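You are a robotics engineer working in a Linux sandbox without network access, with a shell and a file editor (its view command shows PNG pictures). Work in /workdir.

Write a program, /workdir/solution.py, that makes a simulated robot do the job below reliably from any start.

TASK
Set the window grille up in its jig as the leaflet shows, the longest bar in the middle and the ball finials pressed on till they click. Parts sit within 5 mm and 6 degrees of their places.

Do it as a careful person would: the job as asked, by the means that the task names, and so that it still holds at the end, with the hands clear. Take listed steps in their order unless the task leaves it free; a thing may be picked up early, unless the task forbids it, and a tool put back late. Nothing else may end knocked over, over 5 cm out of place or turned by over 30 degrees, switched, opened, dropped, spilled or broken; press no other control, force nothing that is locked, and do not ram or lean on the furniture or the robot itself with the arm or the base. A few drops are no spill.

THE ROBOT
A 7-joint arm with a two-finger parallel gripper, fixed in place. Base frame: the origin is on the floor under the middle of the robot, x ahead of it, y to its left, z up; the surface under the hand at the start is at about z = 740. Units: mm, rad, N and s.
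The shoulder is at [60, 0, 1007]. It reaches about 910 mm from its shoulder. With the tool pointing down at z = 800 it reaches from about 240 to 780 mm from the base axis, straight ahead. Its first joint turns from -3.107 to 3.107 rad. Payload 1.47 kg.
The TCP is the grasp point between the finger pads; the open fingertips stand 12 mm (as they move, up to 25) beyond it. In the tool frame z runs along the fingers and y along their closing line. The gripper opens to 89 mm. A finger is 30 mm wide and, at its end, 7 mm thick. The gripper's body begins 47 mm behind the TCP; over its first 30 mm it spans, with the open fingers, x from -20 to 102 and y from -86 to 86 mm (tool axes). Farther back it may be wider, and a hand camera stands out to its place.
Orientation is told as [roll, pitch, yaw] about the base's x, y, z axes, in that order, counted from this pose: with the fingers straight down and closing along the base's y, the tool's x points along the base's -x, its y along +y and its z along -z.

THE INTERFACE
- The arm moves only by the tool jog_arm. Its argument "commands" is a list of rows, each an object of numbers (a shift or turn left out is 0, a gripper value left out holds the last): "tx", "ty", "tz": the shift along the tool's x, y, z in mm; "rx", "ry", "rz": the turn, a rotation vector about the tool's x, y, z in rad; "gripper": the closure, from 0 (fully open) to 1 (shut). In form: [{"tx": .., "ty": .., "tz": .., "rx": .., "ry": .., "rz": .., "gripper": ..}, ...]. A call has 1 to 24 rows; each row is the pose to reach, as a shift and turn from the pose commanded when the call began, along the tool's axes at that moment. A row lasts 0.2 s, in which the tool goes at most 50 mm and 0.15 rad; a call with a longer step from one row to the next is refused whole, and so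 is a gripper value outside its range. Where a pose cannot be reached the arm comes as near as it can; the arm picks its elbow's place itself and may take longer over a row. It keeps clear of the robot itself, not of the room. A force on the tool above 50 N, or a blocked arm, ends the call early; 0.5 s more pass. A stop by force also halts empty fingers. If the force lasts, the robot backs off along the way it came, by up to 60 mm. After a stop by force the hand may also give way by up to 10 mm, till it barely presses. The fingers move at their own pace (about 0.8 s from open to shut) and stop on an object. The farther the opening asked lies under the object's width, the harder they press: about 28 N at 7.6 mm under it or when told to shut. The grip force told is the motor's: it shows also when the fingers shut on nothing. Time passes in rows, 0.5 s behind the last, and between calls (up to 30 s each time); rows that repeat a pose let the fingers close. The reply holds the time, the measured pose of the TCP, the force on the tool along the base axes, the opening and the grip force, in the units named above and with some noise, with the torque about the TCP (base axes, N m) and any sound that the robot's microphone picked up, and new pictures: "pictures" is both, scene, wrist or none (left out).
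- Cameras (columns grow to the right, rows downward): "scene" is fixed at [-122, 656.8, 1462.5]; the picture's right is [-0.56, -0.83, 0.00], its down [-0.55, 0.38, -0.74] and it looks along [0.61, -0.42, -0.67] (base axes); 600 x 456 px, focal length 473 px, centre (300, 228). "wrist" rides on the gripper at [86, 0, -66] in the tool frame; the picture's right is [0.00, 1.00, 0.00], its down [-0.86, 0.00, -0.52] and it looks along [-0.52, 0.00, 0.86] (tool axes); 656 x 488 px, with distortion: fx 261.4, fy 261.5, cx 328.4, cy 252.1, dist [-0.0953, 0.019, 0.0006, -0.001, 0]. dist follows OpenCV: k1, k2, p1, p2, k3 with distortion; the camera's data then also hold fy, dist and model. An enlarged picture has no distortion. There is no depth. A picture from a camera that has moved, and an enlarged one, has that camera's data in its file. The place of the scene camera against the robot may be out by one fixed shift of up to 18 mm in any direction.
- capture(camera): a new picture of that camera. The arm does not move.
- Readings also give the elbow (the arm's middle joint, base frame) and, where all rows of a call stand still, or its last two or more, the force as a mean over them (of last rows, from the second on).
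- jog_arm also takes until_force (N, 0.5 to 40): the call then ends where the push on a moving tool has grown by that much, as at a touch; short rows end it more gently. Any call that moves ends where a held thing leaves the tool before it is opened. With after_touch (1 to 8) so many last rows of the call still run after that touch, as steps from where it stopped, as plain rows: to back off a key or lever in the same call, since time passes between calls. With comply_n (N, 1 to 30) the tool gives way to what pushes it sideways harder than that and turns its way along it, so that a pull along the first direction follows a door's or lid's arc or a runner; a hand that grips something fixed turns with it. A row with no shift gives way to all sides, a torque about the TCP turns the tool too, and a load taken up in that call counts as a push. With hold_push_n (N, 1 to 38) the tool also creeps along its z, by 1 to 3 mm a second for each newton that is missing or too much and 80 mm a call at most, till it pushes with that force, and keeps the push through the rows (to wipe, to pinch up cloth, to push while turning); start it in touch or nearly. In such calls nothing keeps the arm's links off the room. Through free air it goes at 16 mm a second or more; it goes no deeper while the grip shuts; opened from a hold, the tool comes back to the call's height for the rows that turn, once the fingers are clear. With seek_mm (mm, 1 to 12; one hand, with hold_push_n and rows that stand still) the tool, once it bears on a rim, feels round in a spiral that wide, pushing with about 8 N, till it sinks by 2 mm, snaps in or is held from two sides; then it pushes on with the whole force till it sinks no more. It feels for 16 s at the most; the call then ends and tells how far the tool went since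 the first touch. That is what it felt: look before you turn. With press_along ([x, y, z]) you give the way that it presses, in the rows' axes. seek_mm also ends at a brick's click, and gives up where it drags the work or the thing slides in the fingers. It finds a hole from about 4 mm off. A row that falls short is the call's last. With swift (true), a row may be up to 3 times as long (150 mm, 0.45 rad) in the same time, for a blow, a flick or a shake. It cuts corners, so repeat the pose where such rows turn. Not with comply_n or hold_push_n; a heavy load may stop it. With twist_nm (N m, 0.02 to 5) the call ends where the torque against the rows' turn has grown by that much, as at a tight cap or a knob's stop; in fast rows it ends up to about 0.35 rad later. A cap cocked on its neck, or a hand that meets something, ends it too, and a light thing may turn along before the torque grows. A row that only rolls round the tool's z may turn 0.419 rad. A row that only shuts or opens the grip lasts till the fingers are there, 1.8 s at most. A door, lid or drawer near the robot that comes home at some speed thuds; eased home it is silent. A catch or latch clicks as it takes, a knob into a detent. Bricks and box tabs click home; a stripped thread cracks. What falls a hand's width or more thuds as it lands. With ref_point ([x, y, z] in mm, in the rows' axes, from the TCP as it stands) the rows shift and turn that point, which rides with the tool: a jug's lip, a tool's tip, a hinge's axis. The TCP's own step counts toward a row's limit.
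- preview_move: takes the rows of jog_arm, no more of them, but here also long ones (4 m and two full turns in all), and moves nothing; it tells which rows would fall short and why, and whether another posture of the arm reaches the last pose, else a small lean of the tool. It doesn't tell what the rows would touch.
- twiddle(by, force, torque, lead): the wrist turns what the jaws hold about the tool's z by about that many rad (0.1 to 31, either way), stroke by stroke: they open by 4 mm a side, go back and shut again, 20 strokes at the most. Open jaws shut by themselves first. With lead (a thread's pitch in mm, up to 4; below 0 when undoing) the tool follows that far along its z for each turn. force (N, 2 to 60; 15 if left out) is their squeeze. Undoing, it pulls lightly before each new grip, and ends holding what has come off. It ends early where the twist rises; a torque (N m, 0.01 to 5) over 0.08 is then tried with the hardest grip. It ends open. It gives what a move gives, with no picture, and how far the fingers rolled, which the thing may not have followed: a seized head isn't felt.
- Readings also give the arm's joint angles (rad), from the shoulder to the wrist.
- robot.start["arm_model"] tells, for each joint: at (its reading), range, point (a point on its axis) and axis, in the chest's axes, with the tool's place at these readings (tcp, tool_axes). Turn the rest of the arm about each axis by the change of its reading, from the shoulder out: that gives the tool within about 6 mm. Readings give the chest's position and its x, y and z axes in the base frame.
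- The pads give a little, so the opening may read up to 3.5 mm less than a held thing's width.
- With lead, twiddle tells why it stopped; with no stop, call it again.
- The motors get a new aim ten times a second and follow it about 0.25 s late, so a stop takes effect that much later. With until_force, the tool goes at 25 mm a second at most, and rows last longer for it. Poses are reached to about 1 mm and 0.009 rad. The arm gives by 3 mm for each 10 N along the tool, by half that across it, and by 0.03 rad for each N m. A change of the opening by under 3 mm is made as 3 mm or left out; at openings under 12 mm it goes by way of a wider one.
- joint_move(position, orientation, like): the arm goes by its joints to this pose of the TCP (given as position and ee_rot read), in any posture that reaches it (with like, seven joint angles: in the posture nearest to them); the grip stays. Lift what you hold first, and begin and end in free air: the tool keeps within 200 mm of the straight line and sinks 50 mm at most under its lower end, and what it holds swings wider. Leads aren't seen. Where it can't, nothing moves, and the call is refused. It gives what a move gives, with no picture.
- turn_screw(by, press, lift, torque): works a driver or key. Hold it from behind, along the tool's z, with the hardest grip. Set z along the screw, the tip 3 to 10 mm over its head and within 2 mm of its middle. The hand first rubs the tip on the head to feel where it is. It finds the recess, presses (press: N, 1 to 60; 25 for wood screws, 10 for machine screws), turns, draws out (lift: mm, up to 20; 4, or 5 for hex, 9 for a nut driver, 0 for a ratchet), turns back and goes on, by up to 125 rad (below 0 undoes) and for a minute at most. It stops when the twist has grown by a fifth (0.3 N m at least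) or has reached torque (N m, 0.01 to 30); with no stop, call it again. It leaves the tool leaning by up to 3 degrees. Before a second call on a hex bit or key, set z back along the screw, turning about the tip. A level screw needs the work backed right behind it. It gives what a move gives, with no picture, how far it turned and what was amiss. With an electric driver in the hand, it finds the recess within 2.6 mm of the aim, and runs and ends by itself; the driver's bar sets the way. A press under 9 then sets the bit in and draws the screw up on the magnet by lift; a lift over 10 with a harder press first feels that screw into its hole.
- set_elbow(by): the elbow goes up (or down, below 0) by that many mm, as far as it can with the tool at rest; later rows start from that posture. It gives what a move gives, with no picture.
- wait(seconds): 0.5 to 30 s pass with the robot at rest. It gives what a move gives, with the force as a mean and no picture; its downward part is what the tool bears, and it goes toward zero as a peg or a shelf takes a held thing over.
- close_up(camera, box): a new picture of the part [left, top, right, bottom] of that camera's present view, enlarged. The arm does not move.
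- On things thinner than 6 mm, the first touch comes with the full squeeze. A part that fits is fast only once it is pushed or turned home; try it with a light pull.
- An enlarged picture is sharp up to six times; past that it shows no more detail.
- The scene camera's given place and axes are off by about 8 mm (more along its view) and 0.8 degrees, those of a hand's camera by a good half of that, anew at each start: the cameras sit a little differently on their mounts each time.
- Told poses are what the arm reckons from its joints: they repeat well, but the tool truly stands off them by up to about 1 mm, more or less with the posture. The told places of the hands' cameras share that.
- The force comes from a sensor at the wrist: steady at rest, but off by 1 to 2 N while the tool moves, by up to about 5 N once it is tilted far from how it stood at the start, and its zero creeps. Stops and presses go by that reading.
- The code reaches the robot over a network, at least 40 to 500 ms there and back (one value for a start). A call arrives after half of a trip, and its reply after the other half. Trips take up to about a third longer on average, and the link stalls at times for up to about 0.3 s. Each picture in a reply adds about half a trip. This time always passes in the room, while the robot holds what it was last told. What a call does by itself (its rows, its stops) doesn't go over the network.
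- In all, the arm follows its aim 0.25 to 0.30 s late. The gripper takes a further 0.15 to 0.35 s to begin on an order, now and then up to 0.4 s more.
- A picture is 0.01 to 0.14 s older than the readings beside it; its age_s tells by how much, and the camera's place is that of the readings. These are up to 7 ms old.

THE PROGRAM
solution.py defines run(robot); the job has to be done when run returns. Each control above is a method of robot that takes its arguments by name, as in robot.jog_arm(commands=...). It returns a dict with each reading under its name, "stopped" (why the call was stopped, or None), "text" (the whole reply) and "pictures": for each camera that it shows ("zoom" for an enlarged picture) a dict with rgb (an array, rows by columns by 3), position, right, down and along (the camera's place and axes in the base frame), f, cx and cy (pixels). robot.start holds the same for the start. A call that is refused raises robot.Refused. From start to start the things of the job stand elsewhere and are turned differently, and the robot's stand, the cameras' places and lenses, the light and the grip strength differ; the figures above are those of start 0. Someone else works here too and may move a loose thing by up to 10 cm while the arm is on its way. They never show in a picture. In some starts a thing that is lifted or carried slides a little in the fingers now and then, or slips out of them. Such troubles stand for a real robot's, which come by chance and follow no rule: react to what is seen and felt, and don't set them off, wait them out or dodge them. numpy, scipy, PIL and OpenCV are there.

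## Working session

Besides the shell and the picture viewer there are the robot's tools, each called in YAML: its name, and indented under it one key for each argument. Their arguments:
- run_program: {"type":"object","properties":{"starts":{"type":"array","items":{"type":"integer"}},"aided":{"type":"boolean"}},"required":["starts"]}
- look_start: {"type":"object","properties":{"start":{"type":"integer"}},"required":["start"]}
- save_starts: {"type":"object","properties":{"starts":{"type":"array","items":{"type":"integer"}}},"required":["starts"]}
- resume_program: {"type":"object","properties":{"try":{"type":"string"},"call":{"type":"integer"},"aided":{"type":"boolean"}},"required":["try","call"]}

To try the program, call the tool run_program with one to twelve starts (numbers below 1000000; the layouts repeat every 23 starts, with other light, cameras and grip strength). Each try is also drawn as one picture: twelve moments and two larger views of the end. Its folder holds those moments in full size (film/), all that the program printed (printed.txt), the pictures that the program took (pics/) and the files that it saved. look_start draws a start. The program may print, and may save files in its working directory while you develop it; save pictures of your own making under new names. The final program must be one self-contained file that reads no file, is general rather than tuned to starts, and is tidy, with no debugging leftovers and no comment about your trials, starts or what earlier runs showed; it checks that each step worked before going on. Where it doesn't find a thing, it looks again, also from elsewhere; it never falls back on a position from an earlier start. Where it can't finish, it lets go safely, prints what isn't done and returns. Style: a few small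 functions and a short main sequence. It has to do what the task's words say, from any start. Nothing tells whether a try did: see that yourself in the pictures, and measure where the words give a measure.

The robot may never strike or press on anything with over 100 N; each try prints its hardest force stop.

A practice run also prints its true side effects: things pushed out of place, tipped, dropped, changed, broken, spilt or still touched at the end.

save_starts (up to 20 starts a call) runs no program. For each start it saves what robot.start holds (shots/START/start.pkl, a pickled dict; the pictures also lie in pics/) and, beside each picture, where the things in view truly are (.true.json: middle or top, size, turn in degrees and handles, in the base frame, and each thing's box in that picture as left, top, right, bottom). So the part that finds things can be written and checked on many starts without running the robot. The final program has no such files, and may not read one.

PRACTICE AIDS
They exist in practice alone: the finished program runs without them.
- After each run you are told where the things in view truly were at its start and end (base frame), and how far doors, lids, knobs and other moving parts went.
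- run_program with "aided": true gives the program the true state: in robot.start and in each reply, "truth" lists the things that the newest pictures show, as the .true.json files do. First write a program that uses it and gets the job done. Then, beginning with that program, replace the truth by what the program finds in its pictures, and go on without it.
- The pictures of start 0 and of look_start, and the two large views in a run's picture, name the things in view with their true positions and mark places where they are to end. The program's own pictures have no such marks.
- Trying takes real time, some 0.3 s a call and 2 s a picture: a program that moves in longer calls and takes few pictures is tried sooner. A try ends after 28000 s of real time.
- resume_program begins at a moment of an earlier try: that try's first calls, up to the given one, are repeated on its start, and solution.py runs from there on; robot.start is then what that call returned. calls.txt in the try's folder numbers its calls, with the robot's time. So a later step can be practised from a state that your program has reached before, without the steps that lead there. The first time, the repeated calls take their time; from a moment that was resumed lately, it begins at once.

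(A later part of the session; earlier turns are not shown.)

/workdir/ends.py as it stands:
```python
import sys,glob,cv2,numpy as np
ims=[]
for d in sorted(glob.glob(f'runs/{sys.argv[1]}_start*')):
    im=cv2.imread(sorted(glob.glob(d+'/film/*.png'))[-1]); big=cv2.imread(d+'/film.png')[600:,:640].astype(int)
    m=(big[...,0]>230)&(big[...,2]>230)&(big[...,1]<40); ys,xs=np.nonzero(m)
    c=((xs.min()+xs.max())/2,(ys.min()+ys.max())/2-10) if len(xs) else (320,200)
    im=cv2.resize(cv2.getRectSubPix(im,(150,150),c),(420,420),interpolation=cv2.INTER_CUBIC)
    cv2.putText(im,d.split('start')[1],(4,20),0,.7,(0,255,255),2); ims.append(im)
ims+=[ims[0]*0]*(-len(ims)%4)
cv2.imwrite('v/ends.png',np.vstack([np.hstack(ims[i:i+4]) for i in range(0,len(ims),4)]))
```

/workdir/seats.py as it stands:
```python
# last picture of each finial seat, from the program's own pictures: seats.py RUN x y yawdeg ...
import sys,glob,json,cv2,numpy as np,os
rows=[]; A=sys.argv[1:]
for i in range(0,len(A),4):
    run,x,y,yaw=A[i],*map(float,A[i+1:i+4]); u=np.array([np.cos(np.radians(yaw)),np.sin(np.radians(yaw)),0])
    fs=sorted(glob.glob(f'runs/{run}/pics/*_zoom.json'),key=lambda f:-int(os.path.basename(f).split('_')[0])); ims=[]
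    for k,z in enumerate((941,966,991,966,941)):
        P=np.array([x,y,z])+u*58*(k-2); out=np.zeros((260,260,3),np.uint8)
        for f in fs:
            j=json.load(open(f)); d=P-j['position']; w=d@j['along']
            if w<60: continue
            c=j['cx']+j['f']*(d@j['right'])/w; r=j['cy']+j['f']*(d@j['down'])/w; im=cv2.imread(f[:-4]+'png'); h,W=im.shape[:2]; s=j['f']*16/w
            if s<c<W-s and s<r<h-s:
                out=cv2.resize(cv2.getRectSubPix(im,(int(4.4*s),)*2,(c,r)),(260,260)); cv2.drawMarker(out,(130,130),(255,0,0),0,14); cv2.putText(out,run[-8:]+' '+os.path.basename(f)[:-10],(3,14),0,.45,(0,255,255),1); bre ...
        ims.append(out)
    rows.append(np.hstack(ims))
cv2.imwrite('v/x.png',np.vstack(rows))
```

run_program:
  starts: [115,116,117,118,119,120]

```text
start 115: the program ran to its end; ended at 2760 s after 1681 calls; force stops 0; side effects: none; picture: runs/048_start115/film.png
truly, at the start (base frame, mm): punched rail middle [764.0, 9.0, 766.0], turned -46.0 degrees; punched rail middle [802.0, 47.0, 766.0], turned -46.0 degrees; punched rail middle [841.0, 92.0, 766.0], turned -45.0 degrees; short square bar middle [443.0, 484.0, 844.0], turned -45.0 degrees; medium square bar middle [341.0, 586.0, 857.0], turned -45.0 degrees; long square bar middle [307.0, 619.0, 869.0], turned -45.0 degrees; medium square bar middle [375.0, 552.0, 857.0], turned -45.0 degrees; short square bar middle [409.0, 518.0, 844.0], turned -45.0 degrees; knuckled sleeve middle [472.0, 512.0, 770.0], turned 99.0 degrees; knuckled sleeve middle [594.0, 313.0, 770.0], turned 32.0 degrees; knuckled sleeve middle [477.0, 143.0, 770.0], turned -172.0 degrees; scroll ring middle [237.0, 559.0, 763.0], turned -65.0 degrees; scroll ring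 middle [334.0, 338.0, 763.0], turned 146.0 degrees; scroll ring middle [551.0, 523.0, 763.0], turned 19.0 degrees; scroll ring middle [257.0, 254.0, 763.0], turned 78.0 degrees; ball finial middle [388.0, 139.0, 750.0], turned 171.0 degrees
truly, at the end (base frame, mm): punched rail middle [538.0, 255.0, 856.0], turned 135.0 degrees; punched rail middle [538.0, 255.0, 910.0], turned 135.0 degrees; punched rail middle [537.0, 254.0, 788.0], turned 135.0 degrees; short square bar middle [619.0, 173.0, 844.0], turned -135.0 degrees; medium square bar middle [496.0, 296.0, 857.0], turned -135.0 degrees; long square bar middle [538.0, 255.0, 869.0], turned -45.0 degrees; medium square bar middle [578.0, 214.0, 857.0], turned -135.0 degrees; short square bar middle [455.0, 337.0, 845.0], turned 45.0 degrees; knuckled sleeve middle [455.0, 336.0, 822.0], turned 15.0 degrees; knuckled sleeve middle [538.0, 255.0, 822.0], turned 131.0 degrees; knuckled sleeve middle [620.0, 173.0, 822.0], turned -142.0 degrees; scroll ring middle [600.0, 194.0, 883.0], turned 135.0 degrees; scroll ring middle [475.0, 316.0, 883.0], turned -45.0 degrees; scroll ring middle [517.0, 276.0, 883.0], turned 135.0 degrees; scroll ring middle [559.0, 236.0, 883.0], turned -45.0 degrees; ball finial middle [456.0, 337.0, 941.0], turned 106.0 degrees
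Trying again: a move was cut short.
Trying again: the long bar could not be taken where it lay.
Trying again: the sleeve is not where it was.

start 116: the program ran to its end; ended at 2686 s after 1533 calls; force stops 0; side effects: none; picture: runs/048_start116/film.png
truly, at the start (base frame, mm): punched rail middle [622.0, 156.0, 766.0], turned -45.0 degrees; punched rail middle [661.0, 195.0, 766.0], turned -45.0 degrees; punched rail middle [700.0, 233.0, 766.0], turned -45.0 degrees; short square bar middle [301.0, 625.0, 844.0], turned -45.0 degrees; medium square bar middle [199.0, 727.0, 857.0], turned -45.0 degrees; long square bar middle [165.0, 761.0, 869.0], turned -45.0 degrees; medium square bar middle [233.0, 693.0, 857.0], turned -45.0 degrees; short square bar middle [267.0, 659.0, 844.0], turned -45.0 degrees; knuckled sleeve middle [41.0, 470.0, 770.0], turned -49.0 degrees; knuckled sleeve middle [175.0, 555.0, 770.0], turned -141.0 degrees; knuckled sleeve middle [262.0, 550.0, 770.0], turned 62.0 degrees; scroll ring middle [230.0, 470.0, 763.0], turned 103.0 degrees; scroll ring middle [368.0, 498.0, 763.0], turned -58.0 degrees; scroll ring middle [241.0, 792.0, 748.0], turned -30.0 degrees; scroll ring middle [450.0, 487.0, 763.0], turned -156.0 degrees; ball finial middle [449.0, 395.0, 763.0], turned -66.0 degrees
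truly, at the end (base frame, mm): punched rail middle [396.0, 396.0, 788.0], turned 135.0 degrees; punched rail middle [396.0, 396.0, 856.0], turned 135.0 degrees; punched rail middle [396.0, 397.0, 910.0], turned 135.0 degrees; short square bar middle [478.0, 314.0, 844.0], turned -135.0 degrees; medium square bar middle [355.0, 437.0, 857.0], turned -45.0 degrees; long square bar middle [396.0, 397.0, 870.0], turned 45.0 degrees; medium square bar middle [437.0, 355.0, 857.0], turned 135.0 degrees; short square bar middle [314.0, 478.0, 844.0], turned -135.0 degrees; knuckled sleeve middle [478.0, 314.0, 822.0], turned -177.0 degrees; knuckled sleeve middle [313.0, 478.0, 822.0], turned -58.0 degrees; knuckled sleeve middle [396.0, 397.0, 822.0], turned 131.0 degrees; scroll ring middle [377.0, 417.0, 883.0], turned 135.0 degrees; scroll ring middle [417.0, 377.0, 883.0], turned 135.0 degrees; scroll ring middle [335.0, 457.0, 883.0], turned -45.0 degrees; scroll ring middle [457.0, 336.0, 883.0], turned 135.0 degrees; ball finial middle [478.0, 314.0, 941.0], turned -15.0 degrees
Trying again: the ring has slipped out.

start 117: the program ran to its end; ended at 2039 s after 1246 calls; force stops 0; side effects: none; picture: runs/048_start117/film.png
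truly, at the start (base frame, mm): punched rail middle [443.0, -383.0, 766.0], turned -88.0 degrees; punched rail middle [497.0, -380.0, 766.0], turned -91.0 degrees; punched rail middle [552.0, -381.0, 766.0], turned -92.0 degrees; short square bar middle [555.0, 179.0, 844.0], turned -90.0 degrees; medium square bar middle [555.0, 323.0, 857.0], turned -90.0 degrees; long square bar middle [555.0, 371.0, 869.0], turned -90.0 degrees; medium square bar middle [555.0, 275.0, 857.0], turned -90.0 degrees; short square bar middle [555.0, 227.0, 844.0], turned -90.0 degrees; knuckled sleeve middle [396.0, 207.0, 770.0], turned -97.0 degrees; knuckled sleeve middle [419.0, 312.0, 770.0], turned -104.0 degrees; knuckled sleeve middle [258.0, 197.0, 770.0], turned 114.0 degrees; scroll ring middle [516.0, 105.0, 763.0], turned -114.0 degrees; scroll ring middle [552.0, 438.0, 763.0], turned 150.0 degrees; scroll ring middle [427.0, 279.0, 763.0], turned 98.0 degrees; scroll ring middle [251.0, -202.0, 763.0], turned -170.0 degrees; ball finial middle [291.0, -143.0, 750.0], turned -92.0 degrees
truly, at the end (base frame, mm): punched rail middle [460.0, -51.0, 910.0], turned 90.0 degrees; punched rail middle [460.0, -51.0, 856.0], turned 90.0 degrees; punched rail middle [460.0, -50.0, 788.0], turned -90.0 degrees; short square bar middle [460.0, -166.0, 845.0], turned -180.0 degrees; medium square bar middle [460.0, 7.0, 857.0], turned -180.0 degrees; long square bar middle [460.0, -51.0, 870.0], turned -90.0 degrees; medium square bar middle [460.0, -109.0, 857.0], turned -180.0 degrees; short square bar middle [460.0, 66.0, 845.0], turned 180.0 degrees; knuckled sleeve middle [460.0, -166.0, 822.0], turned -176.0 degrees; knuckled sleeve middle [460.0, 65.0, 822.0],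 turned -170.0 degrees; knuckled sleeve middle [460.0, -50.0, 822.0], turned 74.0 degrees; scroll ring middle [459.0, 35.0, 883.0], turned -90.0 degrees; scroll ring middle [461.0, -81.0, 883.0], turned 91.0 degrees; scroll ring middle [461.0, -138.0, 883.0], turned -90.0 degrees; scroll ring middle [460.0, -21.0, 883.0], turned -90.0 degrees; ball finial middle [460.0, -52.0, 991.0], turned -30.0 degrees

start 118: the program ran to its end; ended at 2250 s after 1289 calls; force stops 0; side effects: none; picture: runs/048_start118/film.png
truly, at the start (base frame, mm): punched rail middle [764.0, 14.0, 766.0], turned -45.0 degrees; punched rail middle [802.0, 51.0, 766.0], turned -46.0 degrees; punched rail middle [841.0, 92.0, 766.0], turned -45.0 degrees; short square bar middle [443.0, 484.0, 844.0], turned -45.0 degrees; medium square bar middle [341.0, 586.0, 857.0], turned -45.0 degrees; long square bar middle [307.0, 619.0, 869.0], turned -45.0 degrees; medium square bar middle [375.0, 552.0, 857.0], turned -45.0 degrees; short square bar middle [409.0, 518.0, 844.0], turned -45.0 degrees; knuckled sleeve middle [147.0, 375.0, 770.0], turned -56.0 degrees; knuckled sleeve middle [635.0, 408.0, 770.0], turned -159.0 degrees; knuckled sleeve middle [390.0, 328.0, 770.0], turned 44.0 degrees; scroll ring middle [140.0, 557.0, 763.0], turned -116.0 degrees; scroll ring middle [396.0, 238.0, 763.0], turned -62.0 degrees; scroll ring middle [242.0, 317.0, 763.0], turned 50.0 degrees; scroll ring middle [382.0, 122.0, 763.0], turned 152.0 degrees; ball finial middle [458.0, 184.0, 750.0], turned 149.0 degrees
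truly, at the end (base frame, mm): punched rail middle [538.0, 255.0, 856.0], turned 135.0 degrees; punched rail middle [538.0, 255.0, 910.0], turned 135.0 degrees; punched rail middle [538.0, 254.0, 788.0], turned 135.0 degrees; short square bar middle [619.0, 173.0, 844.0], turned -135.0 degrees; medium square bar middle [496.0, 296.0, 857.0], turned -134.0 degrees; long square bar middle [537.0, 255.0, 869.0], turned -45.0 degrees; medium square bar middle [578.0, 213.0, 857.0], turned -135.0 degrees; short square bar middle [455.0, 337.0, 845.0], turned -135.0 degrees; knuckled sleeve middle [620.0, 172.0, 822.0], turned 169.0 degrees; knuckled sleeve middle [538.0, 255.0, 822.0], turned -69.0 degrees; knuckled sleeve middle [456.0, 337.0, 822.0], turned -23.0 degrees; scroll ring middle [599.0, 194.0, 883.0], turned 135.0 degrees; scroll ring middle [476.0, 315.0, 883.0], turned -45.0 degrees; scroll ring middle [558.0, 235.0, 883.0], turned -46.0 degrees; scroll ring middle [517.0, 275.0, 883.0], turned -45.0 degrees; ball finial middle [497.0, 296.0, 966.0], turned 89.0 degrees

start 119: the program ran to its end; ended at 2331 s after 1352 calls; force stops 0; side effects: none; picture: runs/048_start119/film.png
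truly, at the start (base frame, mm): punched rail middle [500.0, -430.0, 766.0], turned -90.0 degrees; punched rail middle [560.0, -434.0, 766.0], turned -89.0 degrees; punched rail middle [610.0, -430.0, 766.0], turned -90.0 degrees; short square bar middle [605.0, 129.0, 844.0], turned -90.0 degrees; medium square bar middle [605.0, 273.0, 857.0], turned -90.0 degrees; long square bar middle [605.0, 321.0, 869.0], turned -90.0 degrees; medium square bar middle [605.0, 225.0, 857.0], turned -90.0 degrees; short square bar middle [605.0, 177.0, 844.0], turned -90.0 degrees; knuckled sleeve middle [601.0, -14.0, 770.0], turned -37.0 degrees; knuckled sleeve middle [740.0, 55.0, 770.0], turned 67.0 degrees; knuckled sleeve middle [402.0, -92.0, 770.0], turned -21.0 degrees; scroll ring middle [540.0, 102.0, 763.0], turned 94.0 degrees; scroll ring middle [553.0, 233.0, 763.0], turned 78.0 degrees; scroll ring middle [430.0, 51.0, 763.0], turned -71.0 degrees; scroll ring middle [326.0, 313.0, 763.0], turned -140.0 degrees; ball finial middle [637.0, -251.0, 750.0], turned -145.0 degrees
truly, at the end (base frame, mm): punched rail middle [510.0, -100.0, 788.0], turned -90.0 degrees; punched rail middle [510.0, -100.0, 856.0], turned -90.0 degrees; punched rail middle [511.0, -100.0, 910.0], turned 90.0 degrees; short square bar middle [510.0, 16.0, 844.0], turned -90.0 degrees; medium square bar middle [510.0, -42.0, 857.0], turned -180.0 degrees; long square bar middle [510.0, -100.0, 869.0], turned -90.0 degrees; medium square bar middle [510.0, -158.0, 857.0], turned -180.0 degrees; short square bar middle [510.0, -216.0, 844.0], turned -180.0 degrees; knuckled sleeve middle [510.0, -216.0, 822.0], turned -95.0 degrees; knuckled sleeve middle [510.0, 16.0, 822.0],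 turned -6.0 degrees; knuckled sleeve middle [510.0, -100.0, 822.0], turned -94.0 degrees; scroll ring middle [510.0, -72.0, 883.0], turned 90.0 degrees; scroll ring middle [509.0, -13.0, 883.0], turned 90.0 degrees; scroll ring middle [510.0, -128.0, 883.0], turned 90.0 degrees; scroll ring middle [512.0, -187.0, 883.0], turned 89.0 degrees; ball finial middle [510.0, -100.0, 991.0], turned 60.0 degrees
Trying again: the finial has slipped out.

start 120: the program ran to its end; ended at 2215 s after 1225 calls; force stops 0; side effects: none; picture: runs/048_start120/film.png
truly, at the start (base frame, mm): punched rail middle [728.0, 50.0, 766.0], turned -45.0 degrees; punched rail middle [767.0, 89.0, 766.0], turned -45.0 degrees; punched rail middle [808.0, 128.0, 766.0], turned -48.0 degrees; short square bar middle [407.0, 519.0, 844.0], turned -45.0 degrees; medium square bar middle [305.0, 621.0, 857.0], turned -45.0 degrees; long square bar middle [271.0, 655.0, 869.0], turned -45.0 degrees; medium square bar middle [339.0, 587.0, 857.0], turned -45.0 degrees; short square bar middle [373.0, 553.0, 844.0], turned -45.0 degrees; knuckled sleeve middle [134.0, 436.0, 770.0], turned -66.0 degrees; knuckled sleeve middle [281.0, 510.0, 770.0], turned 158.0 degrees; knuckled sleeve middle [213.0, 530.0, 770.0], turned -148.0 degrees; scroll ring middle [317.0, 370.0, 763.0], turned -179.0 degrees; scroll ring middle [100.0, 523.0, 763.0], turned 12.0 degrees; scroll ring middle [175.0, 571.0, 763.0], turned 139.0 degrees; scroll ring middle [362.0, 455.0, 763.0], turned 27.0 degrees; ball finial middle [545.0, 352.0, 750.0], turned -35.0 degrees
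truly, at the end (base frame, mm): punched rail middle [503.0, 290.0, 856.0], turned 135.0 degrees; punched rail middle [504.0, 290.0, 910.0], turned -45.0 degrees; punched rail middle [502.0, 290.0, 788.0], turned 135.0 degrees; short square bar middle [584.0, 208.0, 845.0], turned -135.0 degrees; medium square bar middle [462.0, 331.0, 857.0], turned -135.0 degrees; long square bar middle [503.0, 290.0, 870.0], turned -44.0 degrees; medium square bar middle [544.0, 249.0, 857.0], turned -135.0 degrees; short square bar middle [421.0, 372.0, 845.0], turned -135.0 degrees; knuckled sleeve middle [584.0, 208.0, 822.0], turned 160.0 degrees; knuckled sleeve middle [420.0, 372.0, 822.0], turned -142.0 degrees; knuckled sleeve middle [502.0, 290.0, 822.0], turned -55.0 degrees; scroll ring middle [442.0, 352.0, 883.0], turned 135.0 degrees; scroll ring middle [524.0, 269.0, 883.0], turned -46.0 degrees; scroll ring middle [565.0, 229.0, 883.0], turned -46.0 degrees; scroll ring middle [483.0, 310.0, 883.0], turned 135.0 degrees; ball finial middle [585.0, 207.0, 941.0], turned -30.0 degrees
```

```bash
cd /workdir && export OMP_NUM_THREADS=1 && python ends.py 048
```

```text
(no output)
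```

View /workdir/v/ends.png

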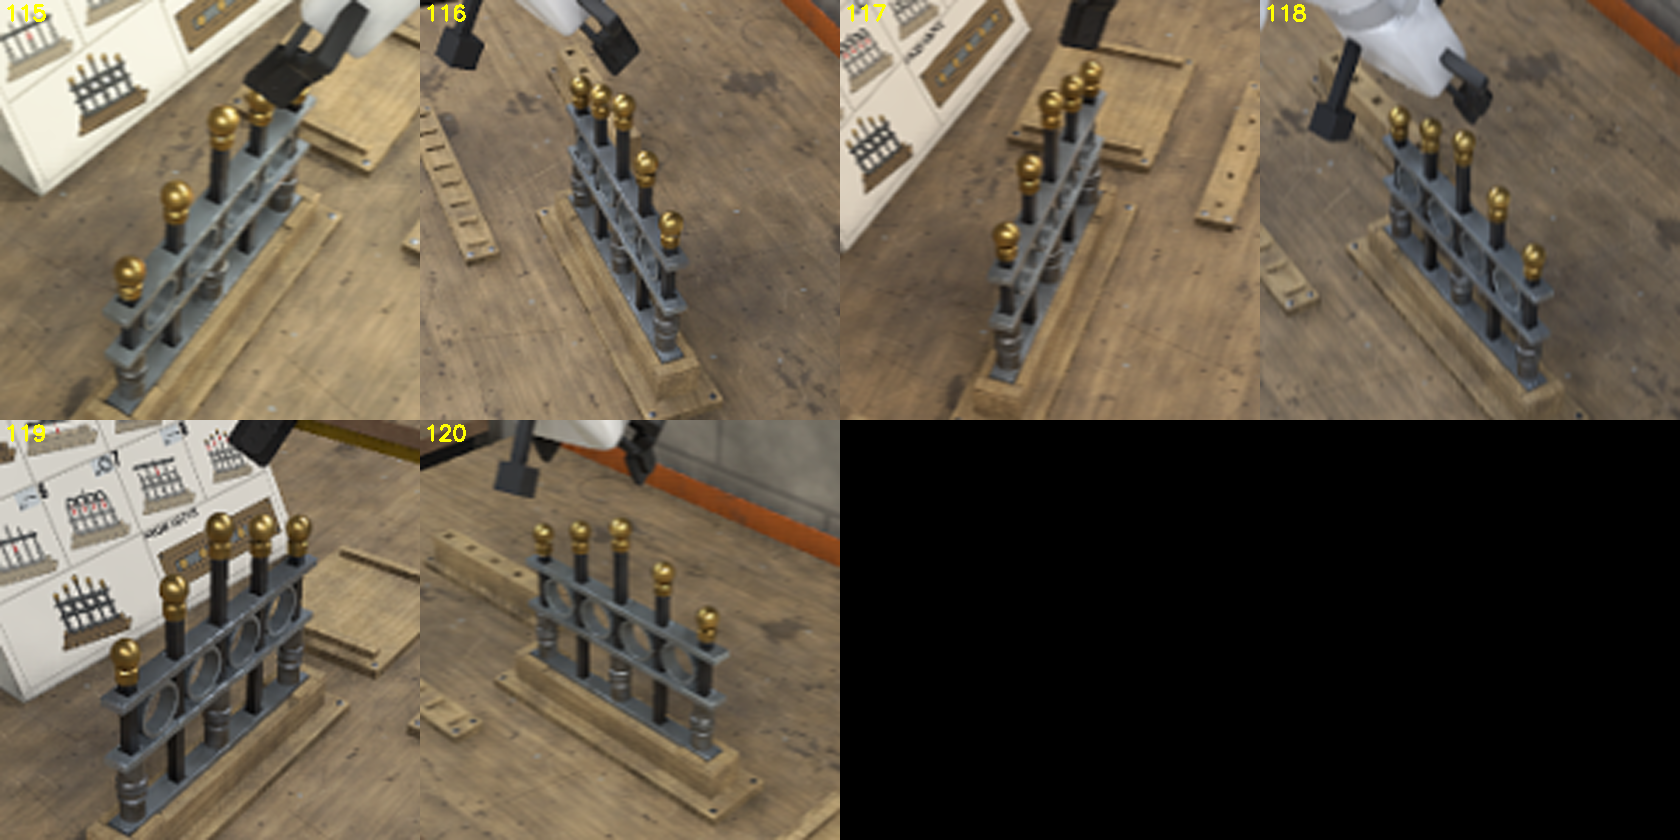

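run_program:
  starts: [121,122,123,124,125,126]

```text
start 121: the program ran to its end; ended at 2961 s after 1810 calls; force stops 0; side effects: none; picture: runs/049_start121/film.png
truly, at the start (base frame, mm): punched rail middle [440.0, -481.0, 766.0], turned -90.0 degrees; punched rail middle [505.0, -480.0, 766.0], turned -90.0 degrees; punched rail middle [558.0, -483.0, 766.0], turned -84.0 degrees; short square bar middle [555.0, 79.0, 844.0], turned -90.0 degrees; medium square bar middle [555.0, 223.0, 857.0], turned -90.0 degrees; long square bar middle [555.0, 271.0, 869.0], turned -90.0 degrees; medium square bar middle [555.0, 175.0, 857.0], turned -90.0 degrees; short square bar middle [555.0, 127.0, 844.0], turned -90.0 degrees; knuckled sleeve middle [627.0, -12.0, 770.0], turned 55.0 degrees; knuckled sleeve middle [367.0, -114.0, 770.0], turned 73.0 degrees; knuckled sleeve middle [566.0, -244.0, 770.0], turned 86.0 degrees; scroll ring middle [396.0, 101.0, 763.0], turned -179.0 degrees; scroll ring middle [282.0, -166.0, 763.0], turned 33.0 degrees; scroll ring middle [378.0, -52.0, 748.0], turned -98.0 degrees; scroll ring middle [308.0, -97.0, 763.0], turned -51.0 degrees; ball finial middle [387.0, -209.0, 750.0], turned -97.0 degrees
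truly, at the end (base frame, mm): punched rail middle [460.0, -150.0, 788.0], turned -90.0 degrees; punched rail middle [460.0, -151.0, 856.0], turned -90.0 degrees; punched rail middle [460.0, -151.0, 910.0], turned 90.0 degrees; short square bar middle [460.0, -266.0, 845.0], turned 180.0 degrees; medium square bar middle [460.0, -92.0, 857.0], turned 180.0 degrees; long square bar middle [460.0, -150.0, 869.0], turned -180.0 degrees; medium square bar middle [460.0, -209.0, 857.0], turned 180.0 degrees; short square bar middle [460.0, -34.0, 844.0], turned 0.0 degrees; knuckled sleeve middle [460.0, -150.0, 822.0], turned 106.0 degrees; knuckled sleeve middle [460.0, -34.0, 822.0], turned -132.0 degrees; knuckled sleeve middle [460.0, -266.0, 822.0], turned 19.0 degrees; scroll ring middle [461.0, -238.0, 883.0], turned 90.0 degrees; scroll ring middle [461.0, -121.0, 883.0], turned 90.0 degrees; scroll ring middle [460.0, -64.0, 883.0], turned 90.0 degrees; scroll ring middle [461.0, -181.0, 883.0], turned -90.0 degrees; ball finial middle [460.0, -209.0, 966.0], turned -67.0 degrees
Trying again: the long bar has slipped out.
Trying again: the long bar has turned in the fingers.
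Trying again: a move was cut short.
Trying again: the finial has slipped out.

start 122: the program ran to its end; ended at 2442 s after 1317 calls; force stops 0; side effects: none; picture: runs/049_start122/film.png
truly, at the start (base frame, mm): punched rail middle [658.0, 120.0, 766.0], turned -45.0 degrees; punched rail middle [705.0, 166.0, 766.0], turned -48.0 degrees; punched rail middle [739.0, 207.0, 766.0], turned -45.0 degrees; short square bar middle [336.0, 590.0, 844.0], turned -45.0 degrees; medium square bar middle [235.0, 692.0, 857.0], turned -45.0 degrees; long square bar middle [201.0, 726.0, 869.0], turned -45.0 degrees; medium square bar middle [269.0, 658.0, 857.0], turned -45.0 degrees; short square bar middle [303.0, 624.0, 844.0], turned -45.0 degrees; knuckled sleeve middle [144.0, 392.0, 770.0], turned 93.0 degrees; knuckled sleeve middle [192.0, 510.0, 770.0], turned -121.0 degrees; knuckled sleeve middle [308.0, 238.0, 770.0], turned -120.0 degrees; scroll ring middle [24.0, 526.0, 763.0], turned -30.0 degrees; scroll ring middle [71.0, 684.0, 763.0], turned 6.0 degrees; scroll ring middle [276.0, 502.0, 763.0], turned -147.0 degrees; scroll ring middle [375.0, 206.0, 763.0], turned 57.0 degrees; ball finial middle [231.0, 260.0, 750.0], turned -107.0 degrees
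truly, at the end (base frame, mm): punched rail middle [431.0, 361.0, 788.0], turned 135.0 degrees; punched rail middle [431.0, 361.0, 856.0], turned 135.0 degrees; punched rail middle [430.0, 362.0, 910.0], turned -45.0 degrees; short square bar middle [513.0, 279.0, 845.0], turned -135.0 degrees; medium square bar middle [390.0, 402.0, 857.0], turned 45.0 degrees; long square bar middle [431.0, 361.0, 870.0], turned -45.0 degrees; medium square bar middle [472.0, 320.0, 857.0], turned 45.0 degrees; short square bar middle [349.0, 443.0, 845.0], turned -135.0 degrees; knuckled sleeve middle [431.0, 361.0, 822.0], turned -114.0 degrees; knuckled sleeve middle [513.0, 279.0, 822.0], turned 146.0 degrees; knuckled sleeve middle [349.0, 444.0, 822.0], turned 17.0 degrees; scroll ring middle [491.0, 299.0, 883.0], turned 135.0 degrees; scroll ring middle [451.0, 341.0, 883.0], turned -45.0 degrees; scroll ring middle [370.0, 423.0, 883.0], turned -45.0 degrees; scroll ring middle [410.0, 383.0, 883.0], turned 135.0 degrees; ball finial middle [471.0, 320.0, 966.0], turned -29.0 degrees
Trying again: the ring does not go in as it is held.

start 123: the program ran to its end; ended at 2565 s after 1417 calls; force stops 0; side effects: none; picture: runs/049_start123/film.png
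truly, at the start (base frame, mm): punched rail middle [658.0, 120.0, 766.0], turned -45.0 degrees; punched rail middle [703.0, 165.0, 766.0], turned -45.0 degrees; punched rail middle [737.0, 201.0, 766.0], turned -46.0 degrees; short square bar middle [336.0, 590.0, 844.0], turned -45.0 degrees; medium square bar middle [235.0, 692.0, 857.0], turned -45.0 degrees; long square bar middle [201.0, 726.0, 869.0], turned -45.0 degrees; medium square bar middle [269.0, 658.0, 857.0], turned -45.0 degrees; short square bar middle [303.0, 624.0, 844.0], turned -45.0 degrees; knuckled sleeve middle [131.0, 658.0, 770.0], turned -122.0 degrees; knuckled sleeve middle [142.0, 731.0, 770.0], turned -117.0 degrees; knuckled sleeve middle [40.0, 451.0, 770.0], turned 90.0 degrees; scroll ring middle [290.0, 542.0, 763.0], turned -130.0 degrees; scroll ring middle [286.0, 477.0, 763.0], turned -124.0 degrees; scroll ring middle [203.0, 566.0, 763.0], turned 48.0 degrees; scroll ring middle [379.0, 675.0, 763.0], turned 37.0 degrees; ball finial middle [648.0, 378.0, 750.0], turned -152.0 degrees
truly, at the end (base frame, mm): punched rail middle [431.0, 361.0, 788.0], turned -45.0 degrees; punched rail middle [431.0, 361.0, 856.0], turned 135.0 degrees; punched rail middle [432.0, 361.0, 910.0], turned -45.0 degrees; short square bar middle [513.0, 279.0, 844.0], turned -135.0 degrees; medium square bar middle [390.0, 402.0, 857.0], turned 45.0 degrees; long square bar middle [431.0, 361.0, 869.0], turned -44.0 degrees; medium square bar middle [472.0, 320.0, 857.0], turned 45.0 degrees; short square bar middle [349.0, 443.0, 844.0], turned -135.0 degrees; knuckled sleeve middle [432.0, 361.0, 822.0], turned -67.0 degrees; knuckled sleeve middle [349.0, 443.0, 822.0], turned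 150.0 degrees; knuckled sleeve middle [513.0, 279.0, 822.0], turned -20.0 degrees; scroll ring middle [410.0, 382.0, 883.0], turned -45.0 degrees; scroll ring middle [371.0, 423.0, 883.0], turned -45.0 degrees; scroll ring middle [493.0, 300.0, 883.0], turned -46.0 degrees; scroll ring middle [453.0, 340.0, 883.0], turned -45.0 degrees; ball finial middle [472.0, 320.0, 966.0], turned -149.0 degrees
Trying again: a move was cut short.
Trying again: a move was cut short.

start 124: the program ran to its end; ended at 2355 s after 1332 calls; force stops 0; side effects: none; picture: runs/049_start124/film.png
truly, at the start (base frame, mm): punched rail middle [500.0, -330.0, 766.0], turned -90.0 degrees; punched rail middle [565.0, -330.0, 766.0], turned -91.0 degrees; punched rail middle [610.0, -330.0, 766.0], turned -90.0 degrees; short square bar middle [605.0, 229.0, 844.0], turned -90.0 degrees; medium square bar middle [605.0, 373.0, 857.0], turned -90.0 degrees; long square bar middle [605.0, 421.0, 869.0], turned -90.0 degrees; medium square bar middle [605.0, 325.0, 857.0], turned -90.0 degrees; short square bar middle [605.0, 277.0, 844.0], turned -90.0 degrees; knuckled sleeve middle [591.0, 484.0, 770.0], turned -173.0 degrees; knuckled sleeve middle [312.0, 261.0, 770.0], turned 63.0 degrees; knuckled sleeve middle [568.0, 353.0, 770.0], turned 41.0 degrees; scroll ring middle [497.0, 247.0, 763.0], turned -29.0 degrees; scroll ring middle [441.0, 69.0, 763.0], turned 123.0 degrees; scroll ring middle [322.0, 45.0, 763.0], turned 101.0 degrees; scroll ring middle [697.0, 139.0, 763.0], turned -22.0 degrees; ball finial middle [396.0, -120.0, 750.0], turned -87.0 degrees
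truly, at the end (base frame, mm): punched rail middle [510.0, -1.0, 788.0], turned -90.0 degrees; punched rail middle [511.0, -1.0, 910.0], turned -90.0 degrees; punched rail middle [511.0, 0.0, 856.0], turned -90.0 degrees; short square bar middle [510.0, -116.0, 845.0], turned 180.0 degrees; medium square bar middle [511.0, 58.0, 857.0], turned -180.0 degrees; long square bar middle [510.0, 0.0, 870.0], turned 0.0 degrees; medium square bar middle [510.0, -58.0, 857.0], turned -180.0 degrees; short square bar middle [511.0, 116.0, 845.0], turned 180.0 degrees; knuckled sleeve middle [511.0, 0.0, 822.0], turned 87.0 degrees; knuckled sleeve middle [509.0, -117.0, 822.0], turned -37.0 degrees; knuckled sleeve middle [510.0, 116.0, 822.0], turned -110.0 degrees; scroll ring middle [511.0, -29.0, 883.0], turned -91.0 degrees; scroll ring middle [511.0, 29.0, 883.0], turned 90.0 degrees; scroll ring middle [511.0, 86.0, 883.0], turned -90.0 degrees; scroll ring middle [510.0, -87.0, 883.0], turned -90.0 degrees; ball finial middle [511.0, -58.0, 966.0], turned -59.0 degrees
Trying again: the finial could not be taken where it lay.

start 125: the program ran to its end; ended at 2322 s after 1450 calls; force stops 0; side effects: none; picture: runs/049_start125/film.png
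truly, at the start (base frame, mm): punched rail middle [500.0, -480.0, 766.0], turned -90.0 degrees; punched rail middle [560.0, -481.0, 766.0], turned -92.0 degrees; punched rail middle [610.0, -480.0, 766.0], turned -90.0 degrees; short square bar middle [605.0, 79.0, 844.0], turned -90.0 degrees; medium square bar middle [605.0, 223.0, 857.0], turned -90.0 degrees; long square bar middle [605.0, 271.0, 869.0], turned -90.0 degrees; medium square bar middle [605.0, 175.0, 857.0], turned -90.0 degrees; short square bar middle [605.0, 127.0, 844.0], turned -90.0 degrees; knuckled sleeve middle [747.0, -76.0, 770.0], turned 68.0 degrees; knuckled sleeve middle [609.0, -8.0, 770.0], turned 64.0 degrees; knuckled sleeve middle [332.0, 229.0, 770.0], turned 144.0 degrees; scroll ring middle [475.0, 337.0, 763.0], turned -162.0 degrees; scroll ring middle [402.0, 194.0, 775.0], turned 19.0 degrees; scroll ring middle [356.0, -187.0, 763.0], turned 24.0 degrees; scroll ring middle [293.0, 166.0, 763.0], turned 78.0 degrees; ball finial middle [420.0, -294.0, 750.0], turned -79.0 degrees
truly, at the end (base frame, mm): punched rail middle [510.0, -150.0, 788.0], turned -90.0 degrees; punched rail middle [510.0, -150.0, 856.0], turned -90.0 degrees; punched rail middle [511.0, -149.0, 910.0], turned -90.0 degrees; short square bar middle [510.0, -266.0, 844.0], turned 180.0 degrees; medium square bar middle [510.0, -92.0, 857.0], turned -180.0 degrees; long square bar middle [510.0, -150.0, 869.0], turned -90.0 degrees; medium square bar middle [510.0, -208.0, 857.0], turned 180.0 degrees; short square bar middle [510.0, -34.0, 844.0], turned 180.0 degrees; knuckled sleeve middle [510.0, -34.0, 822.0], turned 5.0 degrees; knuckled sleeve middle [511.0, -150.0, 822.0], turned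 -165.0 degrees; knuckled sleeve middle [510.0, -266.0, 822.0], turned 30.0 degrees; scroll ring middle [510.0, -238.0, 883.0], turned 90.0 degrees; scroll ring middle [510.0, -178.0, 883.0], turned -90.0 degrees; scroll ring middle [510.0, -120.0, 883.0], turned 90.0 degrees; scroll ring middle [511.0, -63.0, 883.0], turned 90.0 degrees; ball finial middle [510.0, -150.0, 991.0], turned -60.0 degrees
Trying again: a move was cut short.
Trying again: the finial has slipped out.

start 126: the program ran to its end; ended at 2389 s after 1311 calls; force stops 0; side effects: none; picture: runs/049_start126/film.png
truly, at the start (base frame, mm): punched rail middle [728.0, 50.0, 766.0], turned -45.0 degrees; punched rail middle [756.0, 81.0, 766.0], turned -45.0 degrees; punched rail middle [798.0, 120.0, 766.0], turned -41.0 degrees; short square bar middle [407.0, 519.0, 844.0], turned -45.0 degrees; medium square bar middle [305.0, 621.0, 857.0], turned -45.0 degrees; long square bar middle [271.0, 655.0, 869.0], turned -45.0 degrees; medium square bar middle [339.0, 587.0, 857.0], turned -45.0 degrees; short square bar middle [373.0, 553.0, 844.0], turned -45.0 degrees; knuckled sleeve middle [101.0, 390.0, 770.0], turned 174.0 degrees; knuckled sleeve middle [613.0, 415.0, 770.0], turned -130.0 degrees; knuckled sleeve middle [542.0, 425.0, 770.0], turned 73.0 degrees; scroll ring middle [385.0, 646.0, 763.0], turned -76.0 degrees; scroll ring middle [250.0, 248.0, 763.0], turned -136.0 degrees; scroll ring middle [432.0, 182.0, 763.0], turned 136.0 degrees; scroll ring middle [216.0, 321.0, 763.0], turned -160.0 degrees; ball finial middle [555.0, 368.0, 750.0], turned -167.0 degrees
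truly, at the end (base frame, mm): punched rail middle [502.0, 290.0, 788.0], turned -45.0 degrees; punched rail middle [501.0, 289.0, 856.0], turned 135.0 degrees; punched rail middle [501.0, 289.0, 910.0], turned 135.0 degrees; short square bar middle [584.0, 208.0, 844.0], turned -135.0 degrees; medium square bar middle [461.0, 330.0, 857.0], turned -135.0 degrees; long square bar middle [502.0, 289.0, 870.0], turned -45.0 degrees; medium square bar middle [543.0, 249.0, 857.0], turned -135.0 degrees; short square bar middle [419.0, 371.0, 845.0], turned -135.0 degrees; knuckled sleeve middle [584.0, 208.0, 822.0], turned 48.0 degrees; knuckled sleeve middle [502.0, 290.0, 822.0], turned -29.0 degrees; knuckled sleeve middle [419.0, 372.0, 822.0], turned 44.0 degrees; scroll ring middle [480.0, 309.0, 883.0], turned -45.0 degrees; scroll ring middle [563.0, 228.0, 883.0], turned 135.0 degrees; scroll ring middle [439.0, 350.0, 883.0], turned -45.0 degrees; scroll ring middle [523.0, 269.0, 883.0], turned 135.0 degrees; ball finial middle [501.0, 289.0, 991.0], turned -107.0 degrees
Trying again: the fingers missed the finial.
```

```bash
cd /workdir && export OMP_NUM_THREADS=1 && python ends.py 049 && python seats.py 048_start115 537.5 254.5 135 && md5sum solution.py solution_048.py runs/048_start115/solution.py runs/049_start126/solution.py && grep -nE "open\(|pickle|truth|imwrite|imread|TODO|debug" solution.py; for d in runs/048_* runs/049_*; do echo "$d: $(tr '\n' ' ' < $d/printed.txt)"; done; grep -n -B6 -A2 "cut short" solution.py
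```

```text
eb81c9dd1fa761e67ad20f4ad416b8eb  solution.py
eb81c9dd1fa761e67ad20f4ad416b8eb  solution_048.py
eb81c9dd1fa761e67ad20f4ad416b8eb  runs/048_start115/solution.py
eb81c9dd1fa761e67ad20f4ad416b8eb  runs/049_start126/solution.py
runs/048_start115: Trying again: a move was cut short. Trying again: the long bar could not be taken where it lay. Trying again: the sleeve is not where it was. 
runs/048_start116: Trying again: the ring has slipped out. 
runs/048_start117: 
runs/048_start118: 
runs/048_start119: Trying again: the finial has slipped out. 
runs/048_start120: 
runs/049_start121: Trying again: the long bar has slipped out. Trying again: the long bar has turned in the fingers. Trying again: a move was cut short. Trying again: the finial has slipped out. 
runs/049_start122: Trying again: the ring does not go in as it is held. 
runs/049_start123: Trying again: a move was cut short. Trying again: a move was cut short. 
runs/049_start124: Trying again: the finial could not be taken where it lay. 
runs/049_start125: Trying again: a move was cut short. Trying again: the finial has slipped out. 
runs/049_start126: Trying again: the fingers missed the finial. 
487-    def trail(self, poses):
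488-        """Takes the tool through poses that lie close together."""
489-        for stretch in np.array_split(poses, len(poses) // 24 + 1):
490-            self.read(self.call('jog_arm', commands=[row(twist(self.aim, T)) for T in stretch]))
491-            self.aim = self.at if self.stopped else stretch[-1]
492-            if self.stopped:
493:                raise Trouble('a move was cut short')
494-
495-    def swing(self, q, stretch=1.1):
--
504-            except self.robot.Refused:
505-                if stretch > 0.1:
506-                    self.swing(posture, stretch / 4)
507-                else:
508-                    self.jog(T)
509-            if self.stopped:
510:                raise Trouble('a move was cut short')
511-
512-    def set_fingers(self, width):
```

View /workdir/v/ends.png

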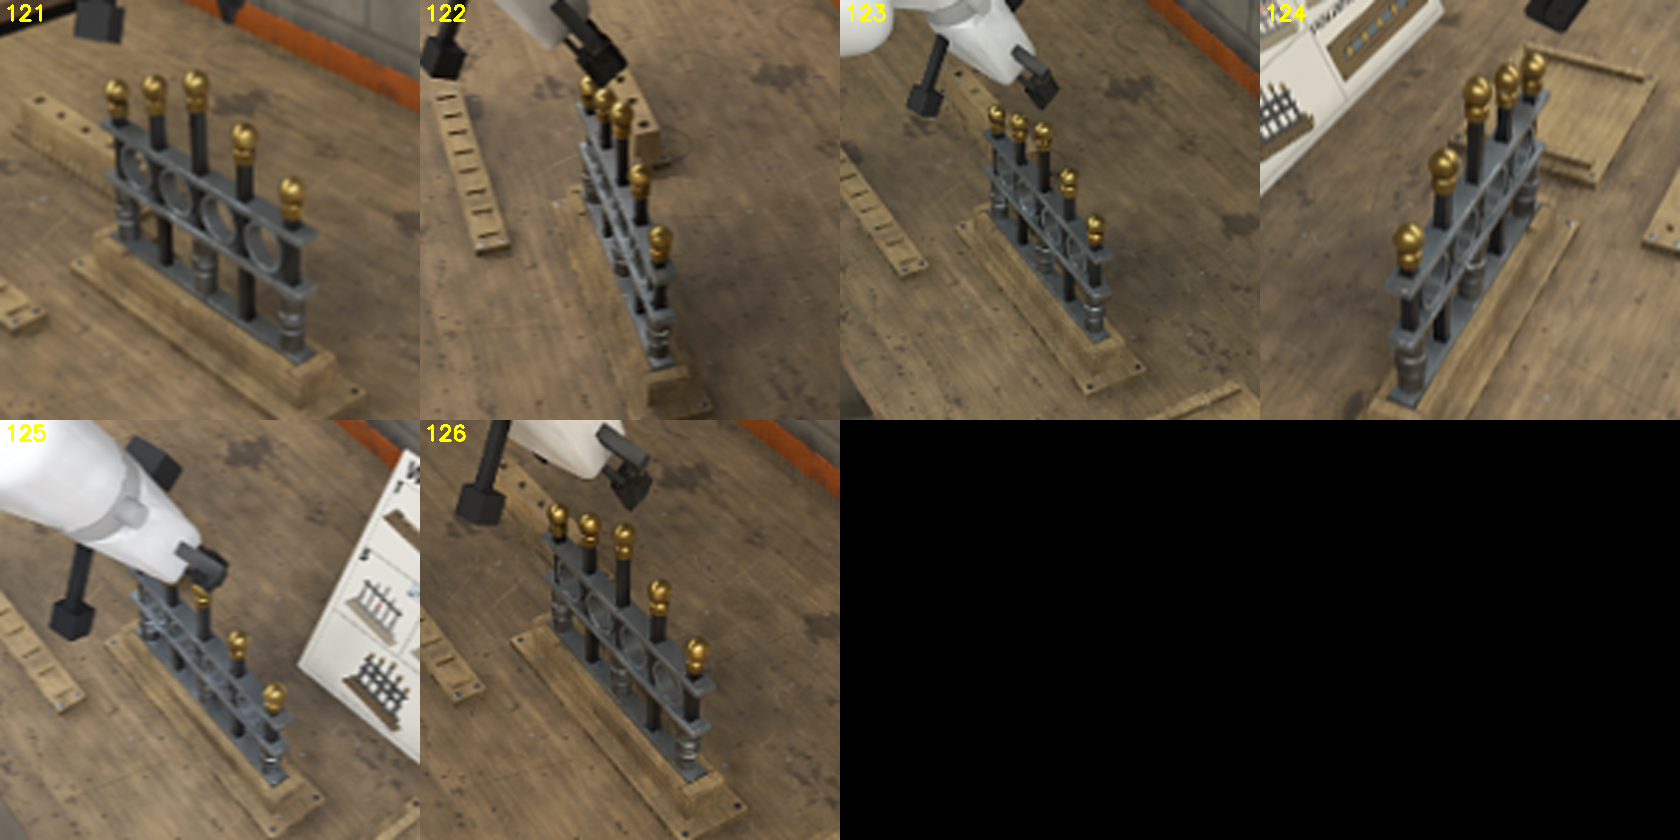

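View /workdir/v/x.png

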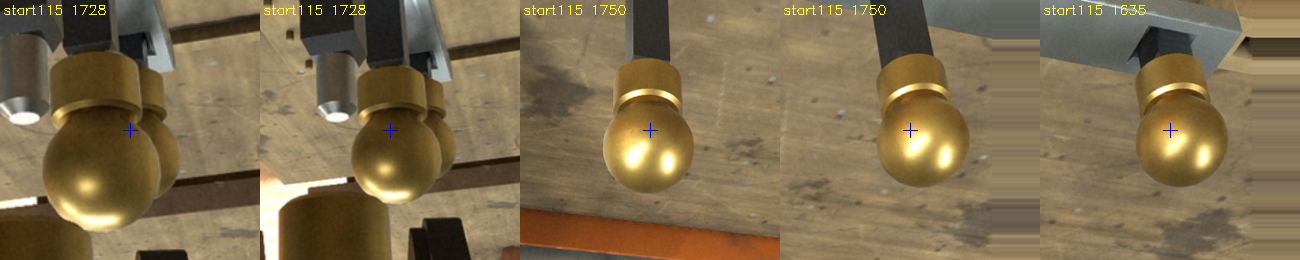

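```bash
cd /workdir && export OMP_NUM_THREADS=1 && python seats.py 049_start125 510 -150 90 && for r in 048_start115 049_start121 049_start123 049_start125; do echo $r; awk '{$1=$2=$3=""; print}' runs/$r/calls.txt | sort | uniq -c | sort -rn | cut -c1-160 | head -12; done
```

```text
048_start115
    602    joint_move
    581    jog_arm
    253    wait
    205    close_up
     39    capture
049_start121
    635    joint_move
    591    jog_arm
    298    wait
    208    close_up
     78    capture
049_start123
    508    jog_arm
    479    joint_move
    217    wait
    172    close_up
     39    capture
049_start125
    525    jog_arm
    485    joint_move
    223    wait
    174    close_up
     43    capture
```

View /workdir/v/x.png

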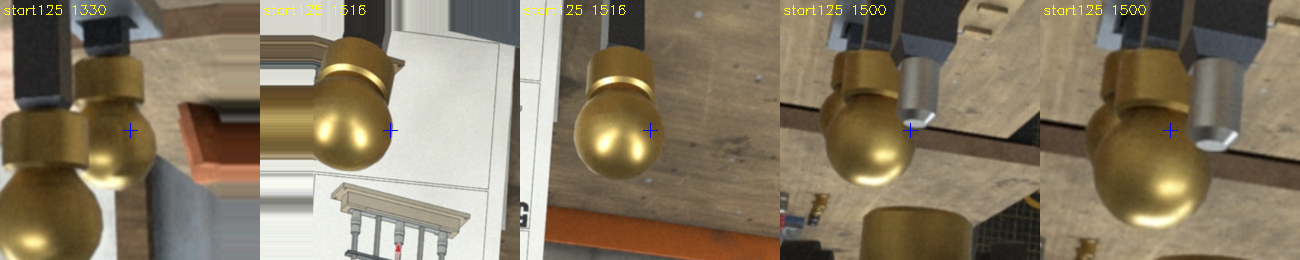

